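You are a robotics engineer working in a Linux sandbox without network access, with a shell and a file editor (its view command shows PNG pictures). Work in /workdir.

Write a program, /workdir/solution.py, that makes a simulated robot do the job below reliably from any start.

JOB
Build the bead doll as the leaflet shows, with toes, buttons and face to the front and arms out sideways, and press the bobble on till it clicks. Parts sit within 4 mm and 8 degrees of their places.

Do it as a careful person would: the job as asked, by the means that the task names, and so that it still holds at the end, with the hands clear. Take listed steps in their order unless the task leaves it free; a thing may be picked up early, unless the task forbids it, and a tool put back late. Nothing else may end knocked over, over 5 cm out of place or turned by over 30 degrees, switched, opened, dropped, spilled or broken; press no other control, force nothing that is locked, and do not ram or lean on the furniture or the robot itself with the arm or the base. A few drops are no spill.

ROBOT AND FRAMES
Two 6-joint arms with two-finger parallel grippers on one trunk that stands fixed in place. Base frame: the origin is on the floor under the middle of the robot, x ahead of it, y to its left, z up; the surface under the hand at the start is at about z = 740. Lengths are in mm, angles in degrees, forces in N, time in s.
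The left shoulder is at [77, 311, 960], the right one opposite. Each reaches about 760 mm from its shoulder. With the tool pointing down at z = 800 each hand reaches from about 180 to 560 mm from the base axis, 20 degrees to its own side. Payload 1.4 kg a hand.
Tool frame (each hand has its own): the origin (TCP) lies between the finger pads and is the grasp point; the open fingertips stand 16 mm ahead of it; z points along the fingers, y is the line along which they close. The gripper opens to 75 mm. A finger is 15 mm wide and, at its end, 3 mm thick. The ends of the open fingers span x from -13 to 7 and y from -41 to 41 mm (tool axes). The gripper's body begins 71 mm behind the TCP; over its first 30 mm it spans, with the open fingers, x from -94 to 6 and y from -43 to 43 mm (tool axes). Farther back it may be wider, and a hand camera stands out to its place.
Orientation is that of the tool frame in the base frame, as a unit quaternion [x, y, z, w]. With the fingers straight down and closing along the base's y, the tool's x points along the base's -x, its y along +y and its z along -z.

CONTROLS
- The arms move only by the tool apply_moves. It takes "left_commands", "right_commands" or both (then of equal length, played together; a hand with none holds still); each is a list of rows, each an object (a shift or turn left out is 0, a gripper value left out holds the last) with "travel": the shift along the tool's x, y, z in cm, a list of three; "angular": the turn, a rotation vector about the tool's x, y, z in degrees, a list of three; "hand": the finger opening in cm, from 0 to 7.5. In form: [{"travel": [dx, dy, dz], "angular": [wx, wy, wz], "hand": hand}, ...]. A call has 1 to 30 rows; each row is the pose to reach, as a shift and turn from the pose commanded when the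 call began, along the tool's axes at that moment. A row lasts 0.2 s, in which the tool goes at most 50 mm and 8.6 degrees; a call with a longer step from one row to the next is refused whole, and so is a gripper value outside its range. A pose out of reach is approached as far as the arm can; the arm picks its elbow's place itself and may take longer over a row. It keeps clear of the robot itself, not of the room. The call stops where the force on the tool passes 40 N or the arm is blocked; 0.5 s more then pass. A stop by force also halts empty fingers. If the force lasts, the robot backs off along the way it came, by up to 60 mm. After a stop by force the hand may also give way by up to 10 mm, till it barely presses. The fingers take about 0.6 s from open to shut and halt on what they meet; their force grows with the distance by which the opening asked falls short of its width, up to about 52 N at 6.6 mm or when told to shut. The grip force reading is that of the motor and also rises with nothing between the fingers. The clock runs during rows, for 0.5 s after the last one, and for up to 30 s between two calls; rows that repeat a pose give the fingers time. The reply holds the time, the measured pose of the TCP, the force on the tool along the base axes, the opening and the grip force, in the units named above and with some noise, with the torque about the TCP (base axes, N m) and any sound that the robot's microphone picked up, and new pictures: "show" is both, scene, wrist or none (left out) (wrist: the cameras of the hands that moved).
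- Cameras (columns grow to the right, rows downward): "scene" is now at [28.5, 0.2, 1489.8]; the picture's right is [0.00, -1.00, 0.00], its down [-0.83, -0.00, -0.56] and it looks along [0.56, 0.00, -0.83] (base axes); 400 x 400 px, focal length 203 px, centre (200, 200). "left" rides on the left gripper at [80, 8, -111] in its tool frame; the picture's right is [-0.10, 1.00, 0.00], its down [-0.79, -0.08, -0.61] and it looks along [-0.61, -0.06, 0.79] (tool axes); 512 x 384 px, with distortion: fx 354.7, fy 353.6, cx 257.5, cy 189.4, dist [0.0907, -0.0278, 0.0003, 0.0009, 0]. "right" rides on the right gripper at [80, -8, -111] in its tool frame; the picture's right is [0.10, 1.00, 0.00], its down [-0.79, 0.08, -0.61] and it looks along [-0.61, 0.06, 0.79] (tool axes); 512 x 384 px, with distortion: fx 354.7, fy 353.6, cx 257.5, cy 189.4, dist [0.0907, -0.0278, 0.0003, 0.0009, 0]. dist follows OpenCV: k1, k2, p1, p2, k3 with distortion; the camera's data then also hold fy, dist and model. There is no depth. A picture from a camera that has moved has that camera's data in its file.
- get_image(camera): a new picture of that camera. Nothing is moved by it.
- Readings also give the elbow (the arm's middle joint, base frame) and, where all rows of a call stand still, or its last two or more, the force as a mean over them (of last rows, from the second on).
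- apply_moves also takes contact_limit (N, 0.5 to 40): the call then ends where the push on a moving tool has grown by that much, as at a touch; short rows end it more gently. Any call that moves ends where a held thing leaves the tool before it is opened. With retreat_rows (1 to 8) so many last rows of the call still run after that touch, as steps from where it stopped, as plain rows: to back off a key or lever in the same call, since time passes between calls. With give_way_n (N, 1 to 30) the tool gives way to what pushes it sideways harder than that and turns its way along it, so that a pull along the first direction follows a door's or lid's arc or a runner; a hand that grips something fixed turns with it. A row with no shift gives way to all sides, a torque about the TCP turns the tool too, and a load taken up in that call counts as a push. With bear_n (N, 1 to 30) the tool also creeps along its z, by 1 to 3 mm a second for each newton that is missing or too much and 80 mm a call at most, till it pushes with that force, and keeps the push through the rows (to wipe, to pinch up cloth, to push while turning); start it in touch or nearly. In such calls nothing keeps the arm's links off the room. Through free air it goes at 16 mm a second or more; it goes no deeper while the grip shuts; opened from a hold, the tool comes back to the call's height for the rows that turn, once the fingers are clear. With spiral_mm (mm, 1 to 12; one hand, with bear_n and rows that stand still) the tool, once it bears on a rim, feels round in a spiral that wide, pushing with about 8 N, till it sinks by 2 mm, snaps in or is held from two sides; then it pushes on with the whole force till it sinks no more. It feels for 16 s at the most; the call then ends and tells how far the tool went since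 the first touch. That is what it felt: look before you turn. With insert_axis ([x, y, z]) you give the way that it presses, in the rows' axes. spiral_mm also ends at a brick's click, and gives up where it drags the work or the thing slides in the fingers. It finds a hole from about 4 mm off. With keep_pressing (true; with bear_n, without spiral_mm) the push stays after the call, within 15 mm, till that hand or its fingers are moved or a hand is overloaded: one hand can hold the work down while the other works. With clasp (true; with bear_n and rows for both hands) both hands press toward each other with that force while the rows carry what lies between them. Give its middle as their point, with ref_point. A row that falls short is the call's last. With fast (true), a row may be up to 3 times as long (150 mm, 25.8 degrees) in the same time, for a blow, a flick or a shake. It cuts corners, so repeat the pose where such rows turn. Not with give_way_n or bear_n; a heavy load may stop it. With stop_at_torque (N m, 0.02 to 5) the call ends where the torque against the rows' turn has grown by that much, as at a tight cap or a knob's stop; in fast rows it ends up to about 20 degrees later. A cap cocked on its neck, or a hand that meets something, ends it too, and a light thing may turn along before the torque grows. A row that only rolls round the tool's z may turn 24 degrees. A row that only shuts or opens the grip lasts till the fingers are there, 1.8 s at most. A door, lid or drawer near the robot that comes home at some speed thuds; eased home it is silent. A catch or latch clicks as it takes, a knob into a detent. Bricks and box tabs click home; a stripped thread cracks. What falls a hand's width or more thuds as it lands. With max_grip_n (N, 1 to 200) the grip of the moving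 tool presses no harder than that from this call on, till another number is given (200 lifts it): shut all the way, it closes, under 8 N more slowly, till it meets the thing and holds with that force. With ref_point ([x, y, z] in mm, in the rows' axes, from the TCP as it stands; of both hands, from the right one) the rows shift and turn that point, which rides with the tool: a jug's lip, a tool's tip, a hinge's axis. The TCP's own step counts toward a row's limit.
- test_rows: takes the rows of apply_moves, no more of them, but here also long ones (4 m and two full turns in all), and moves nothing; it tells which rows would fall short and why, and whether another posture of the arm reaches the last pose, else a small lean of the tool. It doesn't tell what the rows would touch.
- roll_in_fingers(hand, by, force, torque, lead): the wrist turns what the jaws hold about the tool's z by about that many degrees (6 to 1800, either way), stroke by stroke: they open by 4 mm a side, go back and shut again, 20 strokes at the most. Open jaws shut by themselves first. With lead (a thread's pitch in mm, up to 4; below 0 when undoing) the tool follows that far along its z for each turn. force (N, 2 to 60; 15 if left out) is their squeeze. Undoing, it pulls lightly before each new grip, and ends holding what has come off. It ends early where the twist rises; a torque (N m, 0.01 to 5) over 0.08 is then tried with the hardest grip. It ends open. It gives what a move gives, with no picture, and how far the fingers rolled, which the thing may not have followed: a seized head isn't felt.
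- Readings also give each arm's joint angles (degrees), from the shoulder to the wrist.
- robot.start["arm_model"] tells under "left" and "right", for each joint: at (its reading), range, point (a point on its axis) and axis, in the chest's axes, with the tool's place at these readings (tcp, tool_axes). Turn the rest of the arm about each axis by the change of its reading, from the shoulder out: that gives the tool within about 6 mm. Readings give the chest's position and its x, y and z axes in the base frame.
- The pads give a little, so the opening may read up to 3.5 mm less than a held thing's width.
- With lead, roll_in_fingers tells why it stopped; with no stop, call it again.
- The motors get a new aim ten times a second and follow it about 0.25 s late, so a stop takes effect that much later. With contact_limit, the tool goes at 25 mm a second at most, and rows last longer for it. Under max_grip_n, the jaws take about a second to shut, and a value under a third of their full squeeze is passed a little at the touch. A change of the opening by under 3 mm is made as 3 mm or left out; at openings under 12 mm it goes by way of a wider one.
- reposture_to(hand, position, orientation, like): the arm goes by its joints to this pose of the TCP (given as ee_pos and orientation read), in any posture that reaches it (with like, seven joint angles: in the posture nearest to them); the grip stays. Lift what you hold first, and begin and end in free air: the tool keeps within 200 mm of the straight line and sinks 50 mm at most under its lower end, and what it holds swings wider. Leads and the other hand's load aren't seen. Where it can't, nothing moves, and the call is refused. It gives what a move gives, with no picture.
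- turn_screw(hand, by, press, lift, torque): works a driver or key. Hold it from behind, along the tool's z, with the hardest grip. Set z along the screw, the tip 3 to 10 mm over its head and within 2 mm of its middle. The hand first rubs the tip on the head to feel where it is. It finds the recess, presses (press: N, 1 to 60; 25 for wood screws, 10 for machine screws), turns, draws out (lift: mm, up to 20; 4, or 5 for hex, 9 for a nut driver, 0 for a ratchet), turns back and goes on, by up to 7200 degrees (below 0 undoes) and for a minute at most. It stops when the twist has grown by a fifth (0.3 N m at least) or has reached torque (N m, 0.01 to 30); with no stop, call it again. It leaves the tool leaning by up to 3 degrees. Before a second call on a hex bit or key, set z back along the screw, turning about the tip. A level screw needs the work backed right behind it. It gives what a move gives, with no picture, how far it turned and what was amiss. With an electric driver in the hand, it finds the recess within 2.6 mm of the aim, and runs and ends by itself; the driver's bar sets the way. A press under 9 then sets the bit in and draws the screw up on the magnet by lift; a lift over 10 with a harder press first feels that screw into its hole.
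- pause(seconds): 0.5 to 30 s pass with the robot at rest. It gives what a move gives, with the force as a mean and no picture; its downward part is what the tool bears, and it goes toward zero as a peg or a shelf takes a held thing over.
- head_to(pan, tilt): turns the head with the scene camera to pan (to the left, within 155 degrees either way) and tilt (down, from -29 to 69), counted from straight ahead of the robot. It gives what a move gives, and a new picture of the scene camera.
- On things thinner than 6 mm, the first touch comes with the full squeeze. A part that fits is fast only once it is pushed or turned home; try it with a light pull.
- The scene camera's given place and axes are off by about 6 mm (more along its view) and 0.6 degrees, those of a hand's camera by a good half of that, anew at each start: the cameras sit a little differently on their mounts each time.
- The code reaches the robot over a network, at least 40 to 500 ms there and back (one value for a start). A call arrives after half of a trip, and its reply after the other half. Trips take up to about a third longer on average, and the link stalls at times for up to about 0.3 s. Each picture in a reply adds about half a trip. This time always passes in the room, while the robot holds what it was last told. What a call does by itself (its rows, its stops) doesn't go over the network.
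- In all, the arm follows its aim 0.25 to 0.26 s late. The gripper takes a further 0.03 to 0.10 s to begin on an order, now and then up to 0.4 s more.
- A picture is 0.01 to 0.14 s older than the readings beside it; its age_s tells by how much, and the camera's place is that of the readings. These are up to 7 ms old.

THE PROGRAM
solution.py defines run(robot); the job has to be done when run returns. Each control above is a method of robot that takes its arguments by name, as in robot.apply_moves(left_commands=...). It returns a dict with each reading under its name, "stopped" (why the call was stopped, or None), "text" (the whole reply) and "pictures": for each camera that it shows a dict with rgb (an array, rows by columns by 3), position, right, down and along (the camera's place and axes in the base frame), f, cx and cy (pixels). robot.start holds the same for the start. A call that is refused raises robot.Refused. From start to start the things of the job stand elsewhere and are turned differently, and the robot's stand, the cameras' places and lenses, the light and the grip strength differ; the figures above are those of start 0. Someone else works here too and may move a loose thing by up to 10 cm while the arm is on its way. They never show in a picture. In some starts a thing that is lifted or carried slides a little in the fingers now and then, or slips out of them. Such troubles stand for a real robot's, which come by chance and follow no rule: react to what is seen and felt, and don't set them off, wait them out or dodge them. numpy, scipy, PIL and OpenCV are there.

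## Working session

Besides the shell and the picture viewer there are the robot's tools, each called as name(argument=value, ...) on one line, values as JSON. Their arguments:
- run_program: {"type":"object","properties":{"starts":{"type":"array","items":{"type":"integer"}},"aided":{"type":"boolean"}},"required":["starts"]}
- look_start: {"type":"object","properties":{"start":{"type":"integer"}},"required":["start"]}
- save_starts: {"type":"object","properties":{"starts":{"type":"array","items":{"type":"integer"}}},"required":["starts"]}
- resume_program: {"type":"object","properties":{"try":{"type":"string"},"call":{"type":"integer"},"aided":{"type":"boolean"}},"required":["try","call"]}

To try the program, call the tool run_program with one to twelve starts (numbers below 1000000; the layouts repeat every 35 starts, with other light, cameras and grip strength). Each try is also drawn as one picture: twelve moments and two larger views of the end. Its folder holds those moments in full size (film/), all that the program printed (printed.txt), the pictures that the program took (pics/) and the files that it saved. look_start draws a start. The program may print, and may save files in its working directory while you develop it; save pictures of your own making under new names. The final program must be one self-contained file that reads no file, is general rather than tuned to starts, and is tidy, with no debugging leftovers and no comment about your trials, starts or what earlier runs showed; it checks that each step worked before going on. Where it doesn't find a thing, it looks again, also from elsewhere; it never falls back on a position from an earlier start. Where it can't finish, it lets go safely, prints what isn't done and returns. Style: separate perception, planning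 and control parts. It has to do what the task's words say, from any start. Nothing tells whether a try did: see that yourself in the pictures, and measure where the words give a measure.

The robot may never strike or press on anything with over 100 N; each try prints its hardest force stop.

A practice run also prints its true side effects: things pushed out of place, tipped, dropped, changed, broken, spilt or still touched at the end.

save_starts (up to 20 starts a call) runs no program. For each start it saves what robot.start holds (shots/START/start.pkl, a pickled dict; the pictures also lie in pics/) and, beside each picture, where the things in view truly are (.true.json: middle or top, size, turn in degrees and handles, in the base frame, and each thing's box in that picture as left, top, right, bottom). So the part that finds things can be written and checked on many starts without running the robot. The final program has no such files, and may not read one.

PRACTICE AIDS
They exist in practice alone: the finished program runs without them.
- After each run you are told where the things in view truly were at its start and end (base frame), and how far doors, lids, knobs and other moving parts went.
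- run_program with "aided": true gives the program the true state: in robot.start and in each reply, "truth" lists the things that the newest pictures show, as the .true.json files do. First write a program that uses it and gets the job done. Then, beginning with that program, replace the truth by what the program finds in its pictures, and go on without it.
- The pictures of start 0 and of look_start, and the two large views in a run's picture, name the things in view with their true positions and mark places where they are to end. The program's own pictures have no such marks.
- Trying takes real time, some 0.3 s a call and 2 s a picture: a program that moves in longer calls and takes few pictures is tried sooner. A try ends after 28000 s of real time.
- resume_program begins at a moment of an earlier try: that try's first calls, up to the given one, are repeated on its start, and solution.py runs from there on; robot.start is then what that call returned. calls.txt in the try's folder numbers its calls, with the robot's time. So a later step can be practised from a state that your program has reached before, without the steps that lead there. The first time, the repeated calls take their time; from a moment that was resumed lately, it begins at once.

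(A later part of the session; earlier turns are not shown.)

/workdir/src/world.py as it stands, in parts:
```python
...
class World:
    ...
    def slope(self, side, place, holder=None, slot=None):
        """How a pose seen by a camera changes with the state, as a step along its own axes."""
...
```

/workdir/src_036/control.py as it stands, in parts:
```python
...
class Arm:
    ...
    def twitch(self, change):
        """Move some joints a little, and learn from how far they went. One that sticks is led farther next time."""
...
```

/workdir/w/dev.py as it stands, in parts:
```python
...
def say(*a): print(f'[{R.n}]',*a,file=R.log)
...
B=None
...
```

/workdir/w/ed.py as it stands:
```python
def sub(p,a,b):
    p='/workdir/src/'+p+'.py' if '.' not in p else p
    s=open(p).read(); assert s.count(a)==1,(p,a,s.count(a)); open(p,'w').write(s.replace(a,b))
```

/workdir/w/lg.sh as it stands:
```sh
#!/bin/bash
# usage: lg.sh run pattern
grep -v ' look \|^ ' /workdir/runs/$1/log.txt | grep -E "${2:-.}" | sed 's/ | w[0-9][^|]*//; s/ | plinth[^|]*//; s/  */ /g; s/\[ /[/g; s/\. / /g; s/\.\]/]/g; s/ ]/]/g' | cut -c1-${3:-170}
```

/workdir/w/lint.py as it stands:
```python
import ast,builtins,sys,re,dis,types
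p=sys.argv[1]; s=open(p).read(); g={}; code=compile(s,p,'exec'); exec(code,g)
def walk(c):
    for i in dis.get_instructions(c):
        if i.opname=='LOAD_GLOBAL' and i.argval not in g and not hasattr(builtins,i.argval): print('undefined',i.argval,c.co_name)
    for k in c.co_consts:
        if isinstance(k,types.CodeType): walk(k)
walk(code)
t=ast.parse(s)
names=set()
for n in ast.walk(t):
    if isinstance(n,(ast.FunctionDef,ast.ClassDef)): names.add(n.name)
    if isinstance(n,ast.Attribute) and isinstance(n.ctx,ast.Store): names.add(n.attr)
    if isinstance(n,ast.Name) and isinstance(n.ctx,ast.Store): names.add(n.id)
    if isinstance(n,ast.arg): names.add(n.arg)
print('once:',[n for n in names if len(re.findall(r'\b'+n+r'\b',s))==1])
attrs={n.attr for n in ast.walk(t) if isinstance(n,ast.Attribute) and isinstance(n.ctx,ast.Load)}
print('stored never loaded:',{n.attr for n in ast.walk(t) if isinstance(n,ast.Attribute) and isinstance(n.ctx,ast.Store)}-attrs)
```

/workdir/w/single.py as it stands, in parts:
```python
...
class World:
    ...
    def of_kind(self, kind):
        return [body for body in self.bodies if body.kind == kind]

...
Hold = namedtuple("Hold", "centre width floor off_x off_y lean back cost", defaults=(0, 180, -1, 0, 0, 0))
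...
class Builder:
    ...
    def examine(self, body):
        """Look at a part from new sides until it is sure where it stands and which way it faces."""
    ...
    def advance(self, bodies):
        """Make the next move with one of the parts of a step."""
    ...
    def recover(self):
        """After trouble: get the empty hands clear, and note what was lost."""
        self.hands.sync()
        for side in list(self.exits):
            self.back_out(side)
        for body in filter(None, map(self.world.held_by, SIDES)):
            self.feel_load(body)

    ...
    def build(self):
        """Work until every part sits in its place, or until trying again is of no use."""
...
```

```bash
cd /workdir; sed -n 581,589p runs/036_start171/moves.txt | cut -c1-200; grep -E "^58[2-8] " runs/036_start171/twitch.txt | cut -c1-200; w/lg.sh 036_start154 "stocking|trouble" 200 | sed -n 1,45p
```

```text
581 apply_moves right 1 {'show': 'wrist'} [320.2, 97.6, 784.9] [0.1, 0.0, -0.1] 18.7 27.0 None {'left_mean force': [0.16, 0.36, -0.25], 'right_mean force': [0.12, 0.34, -0.22], "right joints allow a t
582 apply_moves right 5 {} [321.1, 100.6, 775.3] [1.8, 0.4, -0.2] 18.7 26.6 None {"right joints allow a turn about the tool's z of": [120.0, -110.0]}
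583 apply_moves right 5 {} [322.0, 103.6, 767.6] [0.4, 1.0, 0.8] 18.7 27.6 None {"right joints allow a turn about the tool's z of": [120.0, -110.0]}
584 apply_moves right 3 {} [321.4, 102.0, 765.5] [0.4, 1.4, -0.3] 18.7 27.4 None {"right joints allow a turn about the tool's z of": [120.0, -110.0]}
585 apply_moves right 4 {} [321.7, 103.4, 767.9] [0.1, 1.5, -0.4] 18.7 26.7 None {"right joints allow a turn about the tool's z of": [120.0, -110.0]}
586 apply_moves right 3 {} [321.2, 101.8, 765.9] [0.0, 0.7, 0.3] 18.7 27.0 None {"right joints allow a turn about the tool's z of": [120.0, -110.0]}
587 apply_moves right 4 {} [318.5, 98.0, 762.1] [0.2, -0.9, -1.1] 18.7 26.8 None {"right joints allow a turn about the tool's z of": [120.0, -110.0]}
588 apply_moves right 6 {} [320.1, 100.7, 765.5] [1.3, 1.7, 0.4] 18.7 27.0 None {"right joints allow a turn about the tool's z of": [120.0, -110.0]}
589 apply_moves right 6 {} [318.8, 98.1, 774.8] [-0.1, 0.6, -0.4] 18.7 26.9 None {"right joints allow a turn about the tool's z of": [120.0, -110.0]}
582 1 56.483 41.753 95.041 16.749 87.801 -5.208 0.0 1.284 0.0 -1.887 -0.33 -0.155 0.014 1.281 0.474 -2.454 -0.403 -0.503 1.22 1.264 1.073 1.687 0.798 1.5 0.55 1.983 1.24 1.03 1.202 0.3
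583 1 56.496 43.034 95.515 14.295 87.398 -5.711 0.0 1.119 0.0 -1.96 -0.222 0.209 -0.036 0.936 0.784 -2.787 -0.294 0.494 1.22 1.272 1.066 1.696 0.8 1.5 0.55 1.991 1.233 0.939 1.187 0.3
584 1 56.46 43.97 96.298 11.508 87.104 -5.217 0.0 0.0 0.0 -0.272 0.0 -0.234 0.011 -0.017 0.594 -0.531 0.012 -0.591 1.22 1.322 1.06 1.71 0.802 1.429 0.55 1.995 1.227 0.853 1.17 0.3
585 1 56.471 43.953 96.892 10.977 87.117 -5.809 0.0 -0.336 0.0 -0.376 0.0 0.334 0.023 -0.39 0.32 -0.557 -0.009 0.395 1.22 1.318 1.057 1.71 0.802 1.429 0.55 1.991 1.224 0.788 1.17 0.3
586 1 56.493 43.562 97.212 10.42 87.107 -5.414 0.0 0.0 0.0 -0.283 0.0 -0.179 -0.018 -0.018 0.61 -0.596 -0.002 -0.406 1.22 1.316 1.059 1.718 0.801 1.414 0.55 1.975 1.226 0.751 1.17 0.3
587 1 56.476 43.545 97.822 9.824 87.106 -5.82 0.0 0.874 -3.014 3.39 0.0 0.284 -0.018 0.837 -1.3 2.592 0.004 0.413 1.22 1.312 1.056 1.718 0.801 1.414 0.55 1.972 1.223 0.673 1.17 0.3
588 1 56.458 44.382 96.522 12.416 87.11 -5.407 0.0 -0.64 0.0 -1.332 0.0 0.0 0.017 -0.667 0.794 -1.516 -0.002 0.005 1.22 1.328 1.053 1.69 0.802 1.381 0.55 1.978 1.32 0.645 1.17 0.3
[158] ===== stocking cpu 48 wall 442 pics 40 mem 263
[158] plan stocking est [442.7 -109.1 740] y0.0 t0.0 | true [441 -115 740] y-107 t0 | right w18 h70p30>h48p30 cost 1.3 drop 0.0 to [498.7 19.9 771.1]
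[178] before closing stocking est [443.7 -108.7 740] y0.0 t0.1 | true [441 -115 740] y-107 t0
[180] closed stocking est [443.9 -108.7 740.2] y0.3 t0.5 | true [442 -115 740] y-107 t1
[180] plan stocking est [443.9 -108.7 740.2] y0.3 t0.5 | true [442 -115 740] y-107 t1| right w18 h70p31>h49p31 cost 0.8 drop 0.0 to [499.4 20.7 771.1]
[184] lifted stocking est [442.2 -109.3 774.4] y-0.0 t0.9 | true [440 -115 774] y-107 t1
[184] plan stocking est [442.2 -109.3 774.4] y-0.0 t0.9 | true [440 -115 774] y-107 t1| right w18 h70p31>h49p31 cost 0.8 drop 0.0 to [499.4 20.8 771.1]
[186] hover stocking est [500.5 20.5 848.7] y-21.4 t0.5 | true [498 14 848] y-129 t0
[199] aligned stocking est [499.7 21 826.6] y-21.2 t1.0 | true [498 14 829] y-129 t1
[208] entered stocking est [499.2 20.5 815.5] y-21.1 t0.3 | true [497 14 815] y-129 t1
[216] lowered stocking est [499.1 20.7 771.4] y-21.2 t1.0 | true [497 15 776] y-129 t1
[223] released stocking est [499.3 21.1 771] y-21.5 t0.1 | true [497 15 771] y-129 t0
[223] plan stocking est [756.9 215.7 740] y-0.0 t0.0 | true [756 208 740] y148 t0 | left w18 h0p58>h-61p58 cost 5.8 drop 0.0 to [505.5 50.3 771.1]
[266] before closing stocking est [757.2 216.1 739.9] y-0.0 t0.0 | true [756 208 740] y148 t0
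[268] trouble the fingers did not close round the stocking
[269] trouble a pose is out of the left arm's reach
[274] plan stocking est [759.7 219.2 739.7] y0.7 t0.2 | true [758 212 740] y137 t0 | left w18 h1p58>h-51p58 cost 17.6 drop 0.0 to [505.5 50.2 771.1]
[296] before closing stocking est [761.2 218.8 739.4] y3.0 t0.1 | true [758 212 740] y137 t0
[298] closed stocking est [761.3 218.5 739.5] y2.1 t0.3 | true [758 213 740] y136 t0
[298] plan stocking est [761.3 218.5 739.5] y2.1 t0.3 | true [758 213 740] y136 t0| left w18 h2p58>h-51p58 cost 0.9 drop 0.0 to [506 50.1 771.1]
[307] lifted stocking est [763.8 218.9 775.6] y2.7 t1.1 | true [754 213 776] y137 t1
[307] plan stocking est [763.8 218.9 775.6] y2.7 t1.1 | true [754 213 776] y137 t1| left w18 h3p57>h-52p58 cost 0.9 drop 0.0 to [506 50.1 771.1]
[309] hover stocking est [504.8 52.9 846] y-49.9 t1.1 | true [503 46 845] y83 t1
[325] aligned stocking est [506.7 50 827] y-51.6 t0.9 | true [504 44 828] y81 t1
[332] entered stocking est [506.2 50.2 817.2] y-51.2 t0.2 | true [504 45 816] y80 t0
[354] lowered stocking est [506.2 49.9 772.7] y-52.3 t1.3 | true [504 44 772] y80 t1
[360] released stocking est [506.7 50.2 771.8] y-52.3 t0.6 | true [504 44 771] y80 t0
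```

```bash
cd /workdir; export OMP_NUM_THREADS=1 OPENBLAS_NUM_THREADS=1; python - <<'E'
import numpy as np,glob
np.set_printoptions(precision=2,suppress=True,linewidth=200)
for f in sorted(glob.glob('runs/03[56]*/twitch.txt')):
    D=np.loadtxt(f); want,got=D[:,8:14],D[:,14:20]
    out=[]
    for s in (0,1):
        m=(D[:,1]==s)[:,None]&(want==0)
        fr=[(np.abs(got[m[:,j],j])>0.2).mean() for j in range(6)]
        mean=[got[m[:,j],j].mean() for j in range(6)]
        out.append(' '.join(f"{100*a:3.0f}" for a in fr)+' m'+f"{mean[1]:5.2f} {mean[2]:5.2f} {mean[3]:5.2f}")
    print(f.split('/')[1],len(D),' | '.join(out))
E
grep -c "held up" runs/036*/log.txt | tr '\n' ' '; sed -n 240,270p runs/036_start154/moves.txt | cut -c1-110
```

```text
035_start107 560   0   0   0   1   0   0 m-0.00 -0.00  0.00 |   0   2   4  10   0   0 m-0.02 -0.03  0.02
035_start112 609   0   0   2   0   0   0 m-0.00  0.00  0.00 |   0   2   7   9   0   2 m-0.01  0.02 -0.03
035_start115 570   0   2   7   2   0   0 m-0.01  0.03 -0.01 |   0   0   9   6   0   0 m-0.00 -0.05  0.01
035_start117 614   0   0   0   1   0   0 m-0.01 -0.00 -0.00 |   0   1   3   3   1   0 m-0.00  0.02 -0.01
035_start119 170   0  72  38  39   0   0 m 0.11 -0.15  0.03 |   0   0   0   0   0   0 m-0.01 -0.01 -0.00
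035_start121 615   1   0   0   0   0   0 m-0.00 -0.01 -0.00 |   0   4   4   7   1   0 m-0.01  0.01 -0.01
035_start123 602   0   0   1   0   0   0 m-0.00 -0.00 -0.00 |   0   1   2   3   1   0 m-0.01 -0.02 -0.02
035_start126 592   0   0   1   1   0   0 m-0.00  0.00 -0.00 |   0   0   0   3   0   0 m-0.01 -0.00 -0.01
035_start127 596   0   0   0   1   0   0 m-0.00  0.00  0.00 |   0   0   6   2   0   0 m-0.01 -0.02 -0.02
035_start128 609   0   0   4   2   0   0 m-0.00 -0.00 -0.00 |   0   0   2   0   0   0 m-0.00 -0.00  0.00
035_start130 751   0   0   4   2   0   0 m-0.01  0.01 -0.01 |   0  22  24  21   2   0 m-0.02 -0.02 -0.02
035_start139 749   0   3   8   5   1   0 m-0.00 -0.01  0.00 |   0   0  14   0   0   0 m 0.01  0.03  0.00
036_start140 607   0   0   0   0   0   0 m-0.00 -0.00 -0.01 |   0   0   3   0   0   0 m-0.01  0.02  0.00
036_start141 614   0   0   3   0   0   0 m-0.00  0.01 -0.00 |   0   0   1   1   0   0 m-0.00 -0.00 -0.00
036_start149 593   0   0   1   0   0   0 m 0.01 -0.01 -0.00 |   0   3   5   6   0   0 m-0.01 -0.01 -0.03
036_start151 622   0   0   1   0   0   0 m-0.00 -0.01 -0.00 |   0   3   2   0   0   0 m 0.00 -0.00 -0.01
036_start153 725   0   1   2   2   0   0 m-0.01 -0.01 -0.02 |   1   0   2   8   0   0 m-0.00  0.01 -0.02
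036_start154 783   0  16  14   8   0   0 m 0.05  0.01  0.02 |   0   0   3   2   0   0 m-0.00 -0.02  0.00
036_start157 656   0   0   1   1   0   0 m-0.01  0.00 -0.01 |   0   2  11   8   2   0 m-0.02  0.02  0.03
036_start160 592   0   0   0   0   0   0 m-0.01 -0.00  0.00 |   0   1   2   4   0   0 m-0.01 -0.00  0.01
036_start164 651   0   1   3   1   0   1 m-0.00  0.01  0.00 |   0   0   7   7   0   0 m-0.00 -0.03  0.03
036_start168 356   0   1   1   0   0   0 m-0.00 -0.00 -0.01 |   0  44  26  23   6   0 m 0.08 -0.02  0.04
036_start171 342   1   0   1   0   1   0 m-0.00  0.00  0.00 |   4   1  12   3   0   9 m-0.01  0.07 -0.03
036_start173 495   1   0   0   1   0   0 m-0.01 -0.00 -0.01 |   0   5   2   0   0   0 m 0.02 -0.00 -0.01
runs/036_start140/log.txt:0 runs/036_start141/log.txt:0 runs/036_start149/log.txt:0 runs/036_start151/log.txt:0 runs/036_start153/log.txt:0 runs/036_start154/log.txt:0 runs/036_start157/log.txt:0 runs/036_start160/log.txt:0 runs/036_start164/log.txt:1 runs/036_start168/log.txt:1 runs/036_start171/log.txt:2 runs/036_start173/log.txt:0 240 apply_moves left 5 {} [751.9, 206.8, 766.5] [0.8, -0.4, -0.8] 35.7 0.1 None {"left joints allow a turn abo
241 apply_moves left 4 {} [755.1, 204.7, 768.4] [-0.4, -0.4, 0.1] 35.7 0.1 None {"left joints allow a turn abo
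242 apply_moves left 3 {} [753.9, 205.3, 767.1] [-1.1, 0.6, -0.7] 35.7 0.0 None {"left joints allow a turn abo
243 apply_moves left 3 {} [754.4, 205.7, 766.4] [-2.0, 0.8, -0.2] 35.7 0.0 None {"left joints allow a turn abo
244 apply_moves left 4 {} [753.1, 205.4, 765.7] [-1.9, 0.0, -0.5] 35.7 0.0 None {"left joints allow a turn abo
245 apply_moves left 4 {} [754.3, 205.4, 764.5] [0.1, 0.4, -0.2] 35.7 0.1 None {"left joints allow a turn abou
246 apply_moves left 4 {} [751.5, 206.2, 759.3] [1.2, 0.5, -0.6] 35.7 0.1 None {"left joints allow a turn abou
247 apply_moves left 6 {} [746.8, 207.1, 747.8] [1.7, 0.3, 0.7] 35.5 0.1 None {"left joints allow a turn about
248 apply_moves left 10 {} [740.6, 206.8, 746.7] [-0.2, -0.1, 1.2] 35.5 0.1 None {"left joints allow a turn ab
249 apply_moves left 11 {} [742.8, 207.2, 745.4] [-0.3, -0.1, 0.8] 35.7 0.1 None {"left joints allow a turn ab
250 apply_moves left 12 {} [749.3, 206.4, 762.8] [-2.3, -0.2, 1.8] 35.7 0.0 None {"left joints allow a turn ab
251 apply_moves left 5 {} [747.7, 207.0, 750.3] [0.8, 0.9, 1.2] 35.5 0.1 None {"left joints allow a turn about
252 apply_moves left 9 {} [742.8, 207.7, 740.3] [-1.3, 1.1, 0.3] 35.5 0.1 None {"left joints allow a turn abou
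253 apply_moves left 13 {} [746.6, 206.9, 752.3] [-2.8, 0.8, 3.0] 35.5 0.0 None {"left joints allow a turn abo
254 apply_moves left 1 {'show': 'wrist'} [743.5, 207.0, 748.4] [-3.3, 0.6, 1.0] 35.7 0.1 None {'left_mean forc
255 apply_moves left 10 {} [748.9, 206.5, 757.0] [2.4, -0.2, -1.0] 35.7 0.1 None {"left joints allow a turn ab
256 apply_moves left 7 {} [742.7, 207.2, 745.1] [-0.2, 0.6, -0.1] 35.7 0.1 None {"left joints allow a turn abo
257 apply_moves left 11 {} [738.3, 208.5, 746.1] [-0.8, -0.6, 2.6] 35.7 0.2 None {"left joints allow a turn ab
258 apply_moves left 12 {} [752.8, 206.2, 763.7] [1.8, -0.3, -0.5] 35.7 0.0 None {"left joints allow a turn ab
259 apply_moves left 4 {} [748.4, 206.1, 756.8] [0.0, -0.1, -0.3] 35.7 0.0 None {"left joints allow a turn abo
260 apply_moves left 7 {} [750.4, 205.7, 762.3] [2.5, 0.2, -0.6] 35.7 0.0 None {"left joints allow a turn abou
261 apply_moves left 5 {} [737.9, 207.9, 740.0] [-3.1, 0.7, 1.0] 35.7 0.1 None {"left joints allow a turn abou
262 apply_moves left 13 {} [740.9, 206.9, 745.7] [-1.4, 1.0, 0.5] 35.7 0.1 None {'left_mean force': [-1.27, 0.
263 apply_moves left 11 {} [744.2, 206.8, 751.7] [0.1, -0.6, 0.1] 35.7 0.1 None {"left joints allow a turn abo
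264 apply_moves left 9 {} [739.6, 207.1, 744.8] [-4.1, 0.3, 2.1] 35.5 0.0 None {"left joints allow a turn abou
265 apply_moves left 12 {} [749.2, 206.0, 757.6] [0.5, 0.4, -0.4] 35.7 0.1 None {"left joints allow a turn abo
266 apply_moves left 7 {} [743.2, 207.3, 752.1] [-1.2, -0.2, 0.7] 35.7 0.1 None {"left joints allow a turn abo
267 apply_moves left 3 {'max_grip_n': 30.0} [743.7, 207.2, 752.1] [0.1, 0.6, 0.7] 0.0 38.6 None {'left_mean fo
268 apply_moves left 3 {} [743.7, 207.3, 752.0] [-1.2, 0.5, 0.0] 36.0 0.0 None {'left_mean force': [-0.42, 0.1
269 apply_moves left 6 {} [740.6, 208.0, 762.5] [0.8, 0.1, 0.1] 36.0 0.0 None {"left joints allow a turn about
270 apply_moves left 7 {} [688.5, 238.5, 800.7] [-2.4, -0.1, -1.5] 36.0 0.2 None {"left joints allow a turn ab
```

```bash
cd /workdir; export OMP_NUM_THREADS=1 OPENBLAS_NUM_THREADS=1; python - <<'E'
import numpy as np
np.set_printoptions(precision=2,suppress=True,linewidth=200)
D=np.loadtxt('runs/036_start154/twitch.txt')
for r in D[((D[:,0]>=238)&(D[:,0]<=266))|((D[:,0]>=280)&(D[:,0]<=297))]:
    print(int(r[0]),'q',r[3:7].round(1),'want',r[9:12],'got',r[15:18],'drag up',r[21:24],'dn',r[27:30])
E
```

```text
239 q [81.9 31.7 12.2 98.7] want [ 1.2   0.   -1.71] got [ 1.91 -0.61 -1.17] drag up [1.87 1.18 1.41] dn [1.94 1.46 1.34]
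240 q [83.8 31.1 11.  98.3] want [-0.49  0.    0.  ] got [-0.9   1.47 -0.74] drag up [1.77 1.17 1.41] dn [1.94 1.46 1.44]
241 q [82.9 32.6 10.3 98.4] want [ 0.    0.   -0.76] got [ 0.62 -1.18 -0.28] drag up [1.77 1.17 1.41] dn [1.84 1.46 1.44]
242 q [83.5 31.4 10.  97.7] want [ 0.   -0.78  1.39] got [ 0.18 -0.4   0.71] drag up [1.77 1.18 1.42] dn [1.84 1.46 1.55]
243 q [83.7 31.  10.7 97.8] want [ 0.   -0.81  1.03] got [ 1.04 -2.2   1.48] drag up [1.77 1.18 1.52] dn [1.84 1.55 1.55]
244 q [84.7 28.8 12.2 98. ] want [ 0.   -1.08  1.45] got [ 0.2  -0.59  0.91] drag up [1.77 1.18 1.41] dn [1.85 1.45 1.54]
245 q [84.9 28.2 13.1 98. ] want [ 0.   -0.93  0.84] got [ 1.52 -2.94  1.54] drag up [1.77 1.18 1.51] dn [1.85 1.55 1.54]
246 q [86.4 25.3 14.6 98. ] want [ 0.   -1.51  1.84] got [ 1.96 -3.69  3.05] drag up [1.78 1.18 1.41] dn [1.85 1.45 1.54]
247 q [88.4 21.6 17.7 98. ] want [ 0.   -2.17  1.68] got [ 0.89 -0.1   0.61] drag up [1.78 1.18 1.3 ] dn [1.85 1.35 1.53]
248 q [89.3 21.5 18.3 98. ] want [ 0.   -4.1   2.51] got [-1.19  1.62  1.32] drag up [1.77 1.17 1.39] dn [1.85 1.7  1.51]
249 q [88.1 23.1 19.6 98. ] want [ 0.   -2.99 -0.7 ] got [ 0.35  0.   -1.03] drag up [1.77 1.17 1.47] dn [1.84 2.05 1.5 ]
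250 q [88.4 23.1 18.6 98.4] want [ 0.   -3.81  0.94] got [ 0.8  -4.69  2.41] drag up [1.77 1.17 1.48] dn [1.84 2.35 1.42]
251 q [89.2 18.4 21.  98.4] want [ 0.   -0.68 -0.85] got [-1.02  4.95 -3.96] drag up [1.78 1.18 1.39] dn [1.85 1.38 1.44]
252 q [88.2 23.4 17.1 98.4] want [ 0.   -3.64  2.24] got [ 2.28 -3.48  2.94] drag up [1.77 1.17 1.39] dn [1.85 1.73 1.34]
253 q [90.5 19.9 20.  98.4] want [-2.26  0.   -1.14] got [-3.14  4.68 -3.1 ] drag up [1.77 1.17 1.27] dn [1.85 1.48 1.32]
255 q [86.8 26.2 16.6 98.3] want [ 0.   -3.07  0.48] got [ 0.48 -2.11  0.3 ] drag up [1.77 1.17 1.28] dn [1.74 1.48 1.23]
256 q [87.3 24.1 16.9 98.3] want [ 0.   -2.01  0.84] got [ 1.74 -2.17  2.52] drag up [1.77 1.18 1.34] dn [1.75 1.58 1.24]
257 q [89.  21.9 19.4 98.3] want [ 0.  -3.7  0.9] got [-2.02  3.28 -0.21] drag up [1.77 1.17 1.22] dn [1.75 1.54 1.22]
258 q [87.  25.2 19.2 98.3] want [ 0.   -2.48 -1.9 ] got [ 0.15 -1.71 -2.65] drag up [1.77 1.17 1.56] dn [1.74 1.89 1.21]
259 q [87.1 23.5 16.5 98.2] want [ 0.   -1.14  0.98] got [-0.    0.81  0.38] drag up [1.78 1.18 1.25] dn [1.75 1.64 1.15]
260 q [87.1 24.3 16.9 97.8] want [ 0.   -1.97  0.66] got [ 1.75 -4.8   2.96] drag up [1.77 1.18 1.34] dn [1.75 1.99 1.14]
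261 q [88.9 19.5 19.9 97.8] want [ 0.   -0.94  0.  ] got [-0.39  3.82 -0.07] drag up [1.78 1.18 1.24] dn [1.75 1.54 1.14]
262 q [88.5 23.3 19.8 97.9] want [ 0.  -4.1  0. ] got [ 0.12 -1.12  0.25] drag up [1.77 1.17 1.21] dn [1.74 1.89 1.11]
263 q [88.6 22.2 20.1 97.9] want [ 0.  -3.3  0. ] got [ 0.49 -1.89  0.63] drag up [1.77 1.17 1.21] dn [1.74 1.64 1.12]
264 q [89.1 20.3 20.7 98. ] want [ 0.   -2.25 -0.44] got [-1.77  4.74 -2.17] drag up [1.77 1.17 1.22] dn [1.75 1.74 1.12]
265 q [87.3 25.  18.5 98. ] want [ 0.   -3.13 -0.65] got [ 0.87 -3.14 -0.24] drag up [1.77 1.17 1.21] dn [1.74 2.09 1.02]
266 q [88.2 21.9 18.3 98.3] want [ 0.   -1.89  0.74] got [-1.31  3.01 -0.18] drag up [1.77 1.18 1.24] dn [1.75 1.83 1.14]
280 q [79.7 29.5 15.  98.5] want [ 0.89  0.   -0.31] got [ 1.99 -2.74  0.85] drag up [1.77 1.18 1.37] dn [1.71 1.83 1.17]
281 q [81.7 26.8 15.9 98.5] want [0.   0.   0.99] got [ 2.43 -3.96  3.14] drag up [1.68 1.18 1.37] dn [1.72 1.84 1.49]
282 q [84.1 22.8 19.  98.5] want [-0.57  0.    0.41] got [-0.75  2.17  0.99] drag up [1.68 1.18 1.25] dn [1.72 1.83 1.16]
283 q [83.4 25.  20.  98.5] want [-0.78  0.   -2.07] got [-3.33  3.95 -4.28] drag up [1.67 1.18 1.14] dn [1.72 1.83 1.14]
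284 q [80.  28.9 15.7 98.5] want [ 0.    1.93 -2.07] got [-0.42  2.46 -1.25] drag up [1.67 1.18 1.17] dn [1.72 1.83 1.07]
285 q [79.6 31.4 14.5 99. ] want [ 0.    0.   -0.88] got [-0.51  0.96 -1.12] drag up [1.67 1.08 1.16] dn [1.71 1.83 1.16]
286 q [79.1 32.4 13.4 99. ] want [ 1.23  0.   -1.25] got [ 1.42 -0.37 -0.7 ] drag up [1.66 1.08 1.16] dn [1.71 1.83 1.11]
287 q [80.5 32.  12.7 99. ] want [ 0.89  0.   -0.68] got [-0.11  1.62 -1.57] drag up [1.62 1.08 1.16] dn [1.71 1.83 1.21]
289 q [80.3 33.7 11.1 99. ] want [ 0.94  0.   -1.05] got [ 0.87 -0.26 -1.24] drag up [1.97 1.08 1.16] dn [1.71 1.83 1.11]
290 q [81.2 33.4  9.8 98.5] want [0.  0.  0.7] got [-0.28  0.57  0.15] drag up [1.72 1.08 1.17] dn [1.71 1.83 1.06]
291 q [80.9 34.  10.  98.7] want [ 1.12  0.   -1.17] got [ 0.95 -1.   -0.88] drag up [1.72 1.07 1.26] dn [1.71 1.83 1.06]
292 q [81.9 33.   9.1 97. ] want [0.56 0.   0.57] got [0.5 0.3 0.4] drag up [1.76 1.08 1.27] dn [1.71 1.83 1.14]
294 q [82.3 33.4  9.5 96.2] want [ 0.    0.   -0.24] got [-0.23  0.5  -0.98] drag up [1.78 1.07 1.31] dn [1.71 1.82 1.13]
295 q [82.1 33.9  8.5 99.9] want [0.  0.  0.4] got [ 0.04 -0.08  0.09] drag up [1.78 1.07 1.31] dn [1.71 1.82 1.03]
296 q [ 82.1  33.8   8.6 100.2] want [0.   0.   0.36] got [ 0.58 -1.21  1.11] drag up [1.78 1.07 1.66] dn [1.71 1.82 1.03]
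```

```bash
cd /workdir/w; export OMP_NUM_THREADS=1 OPENBLAS_NUM_THREADS=1; python - <<'E'
from ed import sub
sub('control','''        """One twitch towards the goal, with no more joints than are worth their scatter."""''','''        """One twitch towards the goal, with no more joints than are worth their scatter. The elbow is kept from
        creeping towards straight."""''')
sub('control','''        best, change = np.inf, np.zeros(6)
        for joints in self.SUBSETS:
            steps = np.linalg.lstsq(slope[:, joints], miss, rcond=None)[0]
            left = miss - slope[:, joints] @ steps
            cost = left @ left + ((slope[:, joints] * self.SCATTER[joints]) ** 2).sum()
            if cost < best:
                best, change = cost, np.zeros(6)
                change[joints] = steps
        self.twitch(change)
''','''        changes = np.array([np.linalg.lstsq(slope * joints, miss, rcond=None)[0] * joints for joints in self.SUBSETS])
        straightened = np.maximum(min(goal[2], self.chain.low[2] + 16) - self.q[2] - changes[:, 2], 0)
        costs = (((miss - changes @ slope.T) ** 2).sum(1) + self.SUBSETS @ ((slope * self.SCATTER) ** 2).sum(0)
                 + 2 * straightened ** 2)
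        self.twitch(changes[costs.argmin()])
''')
sub('control','''    SUBSETS = [np.flatnonzero(pick) for pick in np.ndindex(*[2] * 6) if any(pick)]''','''    SUBSETS = np.array(list(np.ndindex(*[2] * 6)))[1:]''')
E
cat c2.txt; pkill -f att.py; cd ..; (timeout 570 python w/fake.py 28 14 34 9 25 31 1 7 20 33 0 2 3 4 5 6 8 10 > w/f1.txt 2>&1 &); timeout 570 python w/att.py 3 stocking skirt ruff head arm:1:3 > w/c2.txt 2>&1; cat w/c2.txt w/f1.txt
```

```text
shoe 2 90 L* R | L=R(30) R* R | L=R(10) R | L=R(12) R
shoe 3 90 NONE !no way was found to move the shoe  | L=R(11) R | L=R(13) R | L=R(10) R
stocking 1 90 R* R | L | R
Giving up: no way was found to move the skirt.
skirt 1 99 FAIL(16,[ 582. -134.],skirt:NONE bodi:R* !no way was found to move the skirt skirt:NONE !no ) | Ll | Ll
ruff 1 180 R=L(6) L | R=L(7) L | R=L(6) L
head 1 180 R=L(6) L | R=L(7) L | R=L(7) L
head 2 123 L=R(7) R | L=R(7) R | L=R(7) R
head 3 76 L* L | R | R
arm 1 96 L=Rl(9) Rl | L=Rl(8) Rl | Rl=L(20) L=Rl(12) Rl
arm 3 62 Rl=L(13) L | L=Rl(14) Rl=L(8) L | Ll=R(9) R
28 t90 looks 231 skir:Ll arm:L=Rl(12) arm:Rl arm:Rl head:L=R(7) wig:L* []
14 t113 looks 244 skir:Ll bodi:L* arm:R=Ll(8) arm:Ll arm:R wig:L* wig:R* []
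```

```bash
cd /workdir/w; export OMP_NUM_THREADS=1 OPENBLAS_NUM_THREADS=1; python - <<'E'
from ed import sub
sub('planning','''Hold((0, 0, 125), 5.8, cost=0.4)],''','''Hold((0, 0, 125), 5.8, cost=0.4), Hold((0, 0, 6), 58, cost=16.0)],''')
E
cd ..; cp runs/036_start171/none_533.pkl runs/036_start171/state_533_bodice.pkl
cat > solution.py <<'E'
import sys; sys.path.insert(0,'/workdir/w')
import dev
def do(B):
    b=B.world.of_kind('bobble')[0]; b.moved=True; b.examined=False
    try: B.build()
    except SystemExit: pass
    B.examine(b)
    for _ in range(8):
        if not (b.fallen or b.holder): break
        try: B.recover(); B.advance([b])
        except dev.Trouble as t: dev.say('trouble',t)
    B.examine(b)
def run(robot):
    dev.run(robot, dict(state='/workdir/runs/036_start171/state_533_bodice.pkl',do=do,stop='arm') if robot.start['time_s']>1 else {})
E
timeout 200 python w/att.py 1 skirt; cat w/f1.txt; python w/build.py w/single.py; python w/lint.py w/single.py; sed -n 530,536p runs/036_start171/calls.txt | cut -c1-150; sed -n 533p runs/036_start171/moves.txt | cut -c1-100
```

```text
skirt 1 99 R* Ll
28 t90 looks 231 skir:Ll arm:L=Rl(12) arm:Rl arm:Rl head:L=R(7) wig:L* []
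14 t113 looks 244 skir:Ll bodi:L* arm:R=Ll(8) arm:Ll arm:R wig:L* wig:R* []
34 t86 looks 228 skir:Ll arm:L=Rl(13) arm:Rl=L(7) arm:L arm:R wig:L* []
2946 lines 0 long
once: ['run', '__len__']
stored never loaded: set()
530 1076.8 s apply_moves
531 1085.0 s apply_moves
532 1087.2 s apply_moves
533 1088.0 s apply_moves
534 1102.1 s apply_moves
535 1105.6 s apply_moves
536 1110.5 s apply_moves
533 apply_moves left 1 {'show': 'wrist'} [424.5, -90.4, 799.5] [-0.1, -0.1, -1.3] 74.3 0.1 None {'le
```

resume_program(try="036_start171", call=533, aided=true)

```text
start 171: the program ran to its end; ended at 1826 s after 279 calls; force stops 0; side effects: none; picture: runs/037_start171/film.png
truly, at the start (base frame, mm): doll plinth middle [459.0, 75.0, 783.0], turned -55.0 degrees; doll shoe middle [395.0, 340.0, 747.0], turned 83.0 degrees; striped doll stocking middle [249.0, 39.0, 758.0], turned -31.0 degrees; doll shoe middle [432.0, -77.0, 747.0], turned -49.0 degrees; striped doll stocking middle [268.0, -32.0, 758.0], turned -105.0 degrees; doll skirt middle [272.0, 132.0, 827.0], turned -157.0 degrees; doll flounce middle [567.0, 9.0, 747.0], turned -54.0 degrees; doll sash middle [253.0, 224.0, 744.0], turned 142.0 degrees; doll bodice middle [380.0, -182.0, 758.0], turned -177.0 degrees; doll arm middle [570.0, -23.0, 748.0], turned -51.0 degrees; doll ruff middle [335.0, 336.0, 744.0], turned -174.0 degrees; doll head middle [327.0, -6.0, 756.0], turned -53.0 degrees; doll wig middle [320.0, 245.0, 757.0], turned 171.0 degrees; doll hat middle [577.0, -92.0, 748.0], turned -159.0 degrees; hat bobble middle [468.0, -134.0, 749.0], turned 150.0 degrees; arm rest middle [498.0, 191.0, 773.0], turned -34.0 degrees
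truly, at the end (base frame, mm): doll plinth middle [459.0, 75.0, 783.0], turned -55.0 degrees; doll shoe middle [459.0, 57.0, 763.0], turned -55.0 degrees; doll shoe middle [442.0, 82.0, 763.0], turned -54.0 degrees; doll skirt middle [459.0, 75.0, 894.0], turned 125.0 degrees; doll flounce middle [458.0, 75.0, 854.0], turned 13.0 degrees; doll bodice middle [459.0, 75.0, 889.0], turned -55.0 degrees; doll arm middle [570.0, -23.0, 748.0], turned -51.0 degrees; doll arm middle [471.0, 210.0, 780.0], turned 146.0 degrees; doll ruff middle [335.0, 336.0, 744.0], turned -174.0 degrees; doll head middle [327.0, -6.0, 756.0], turned -53.0 degrees; doll wig middle [320.0, 245.0, 757.0], turned 171.0 degrees; doll hat middle [577.0, -92.0, 748.0], turned -159.0 degrees; hat bobble middle [425.0, -161.0, 750.0], turned 139.0 degrees; pink kit box right lid wing middle [240.0, 443.0, 741.0], turned to 0.0 degrees (shut 90.0, open 0.0); pink kit box right back ear middle [173.0, 517.0, 741.0], turned to 0.0 degrees (shut 90.0, open 0.0); pink kit box lid middle [311.0, 498.0, 741.0], turned to 0.0 degrees (shut 90.0, open 0.0)
truly, parts that move: pink kit box right lid wing turns from 90 (shut) to 0 (open) degrees: 0 at the start, 0 to 0 on the way, 0 at the end; pink kit box lid flap turns from 90 (shut) to 0 (open) degrees: 0 at the start, 0 to 0 on the way, 0 at the end; pink kit box lid turns from 90 (shut) to 0 (open) degrees: 0 at the start, 0 to 0 on the way, 0 at the end; pink kit box right back ear turns from 90 (shut) to 0 (open) degrees: 0 at the start, 0 to 0 on the way, 0 at the end
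```

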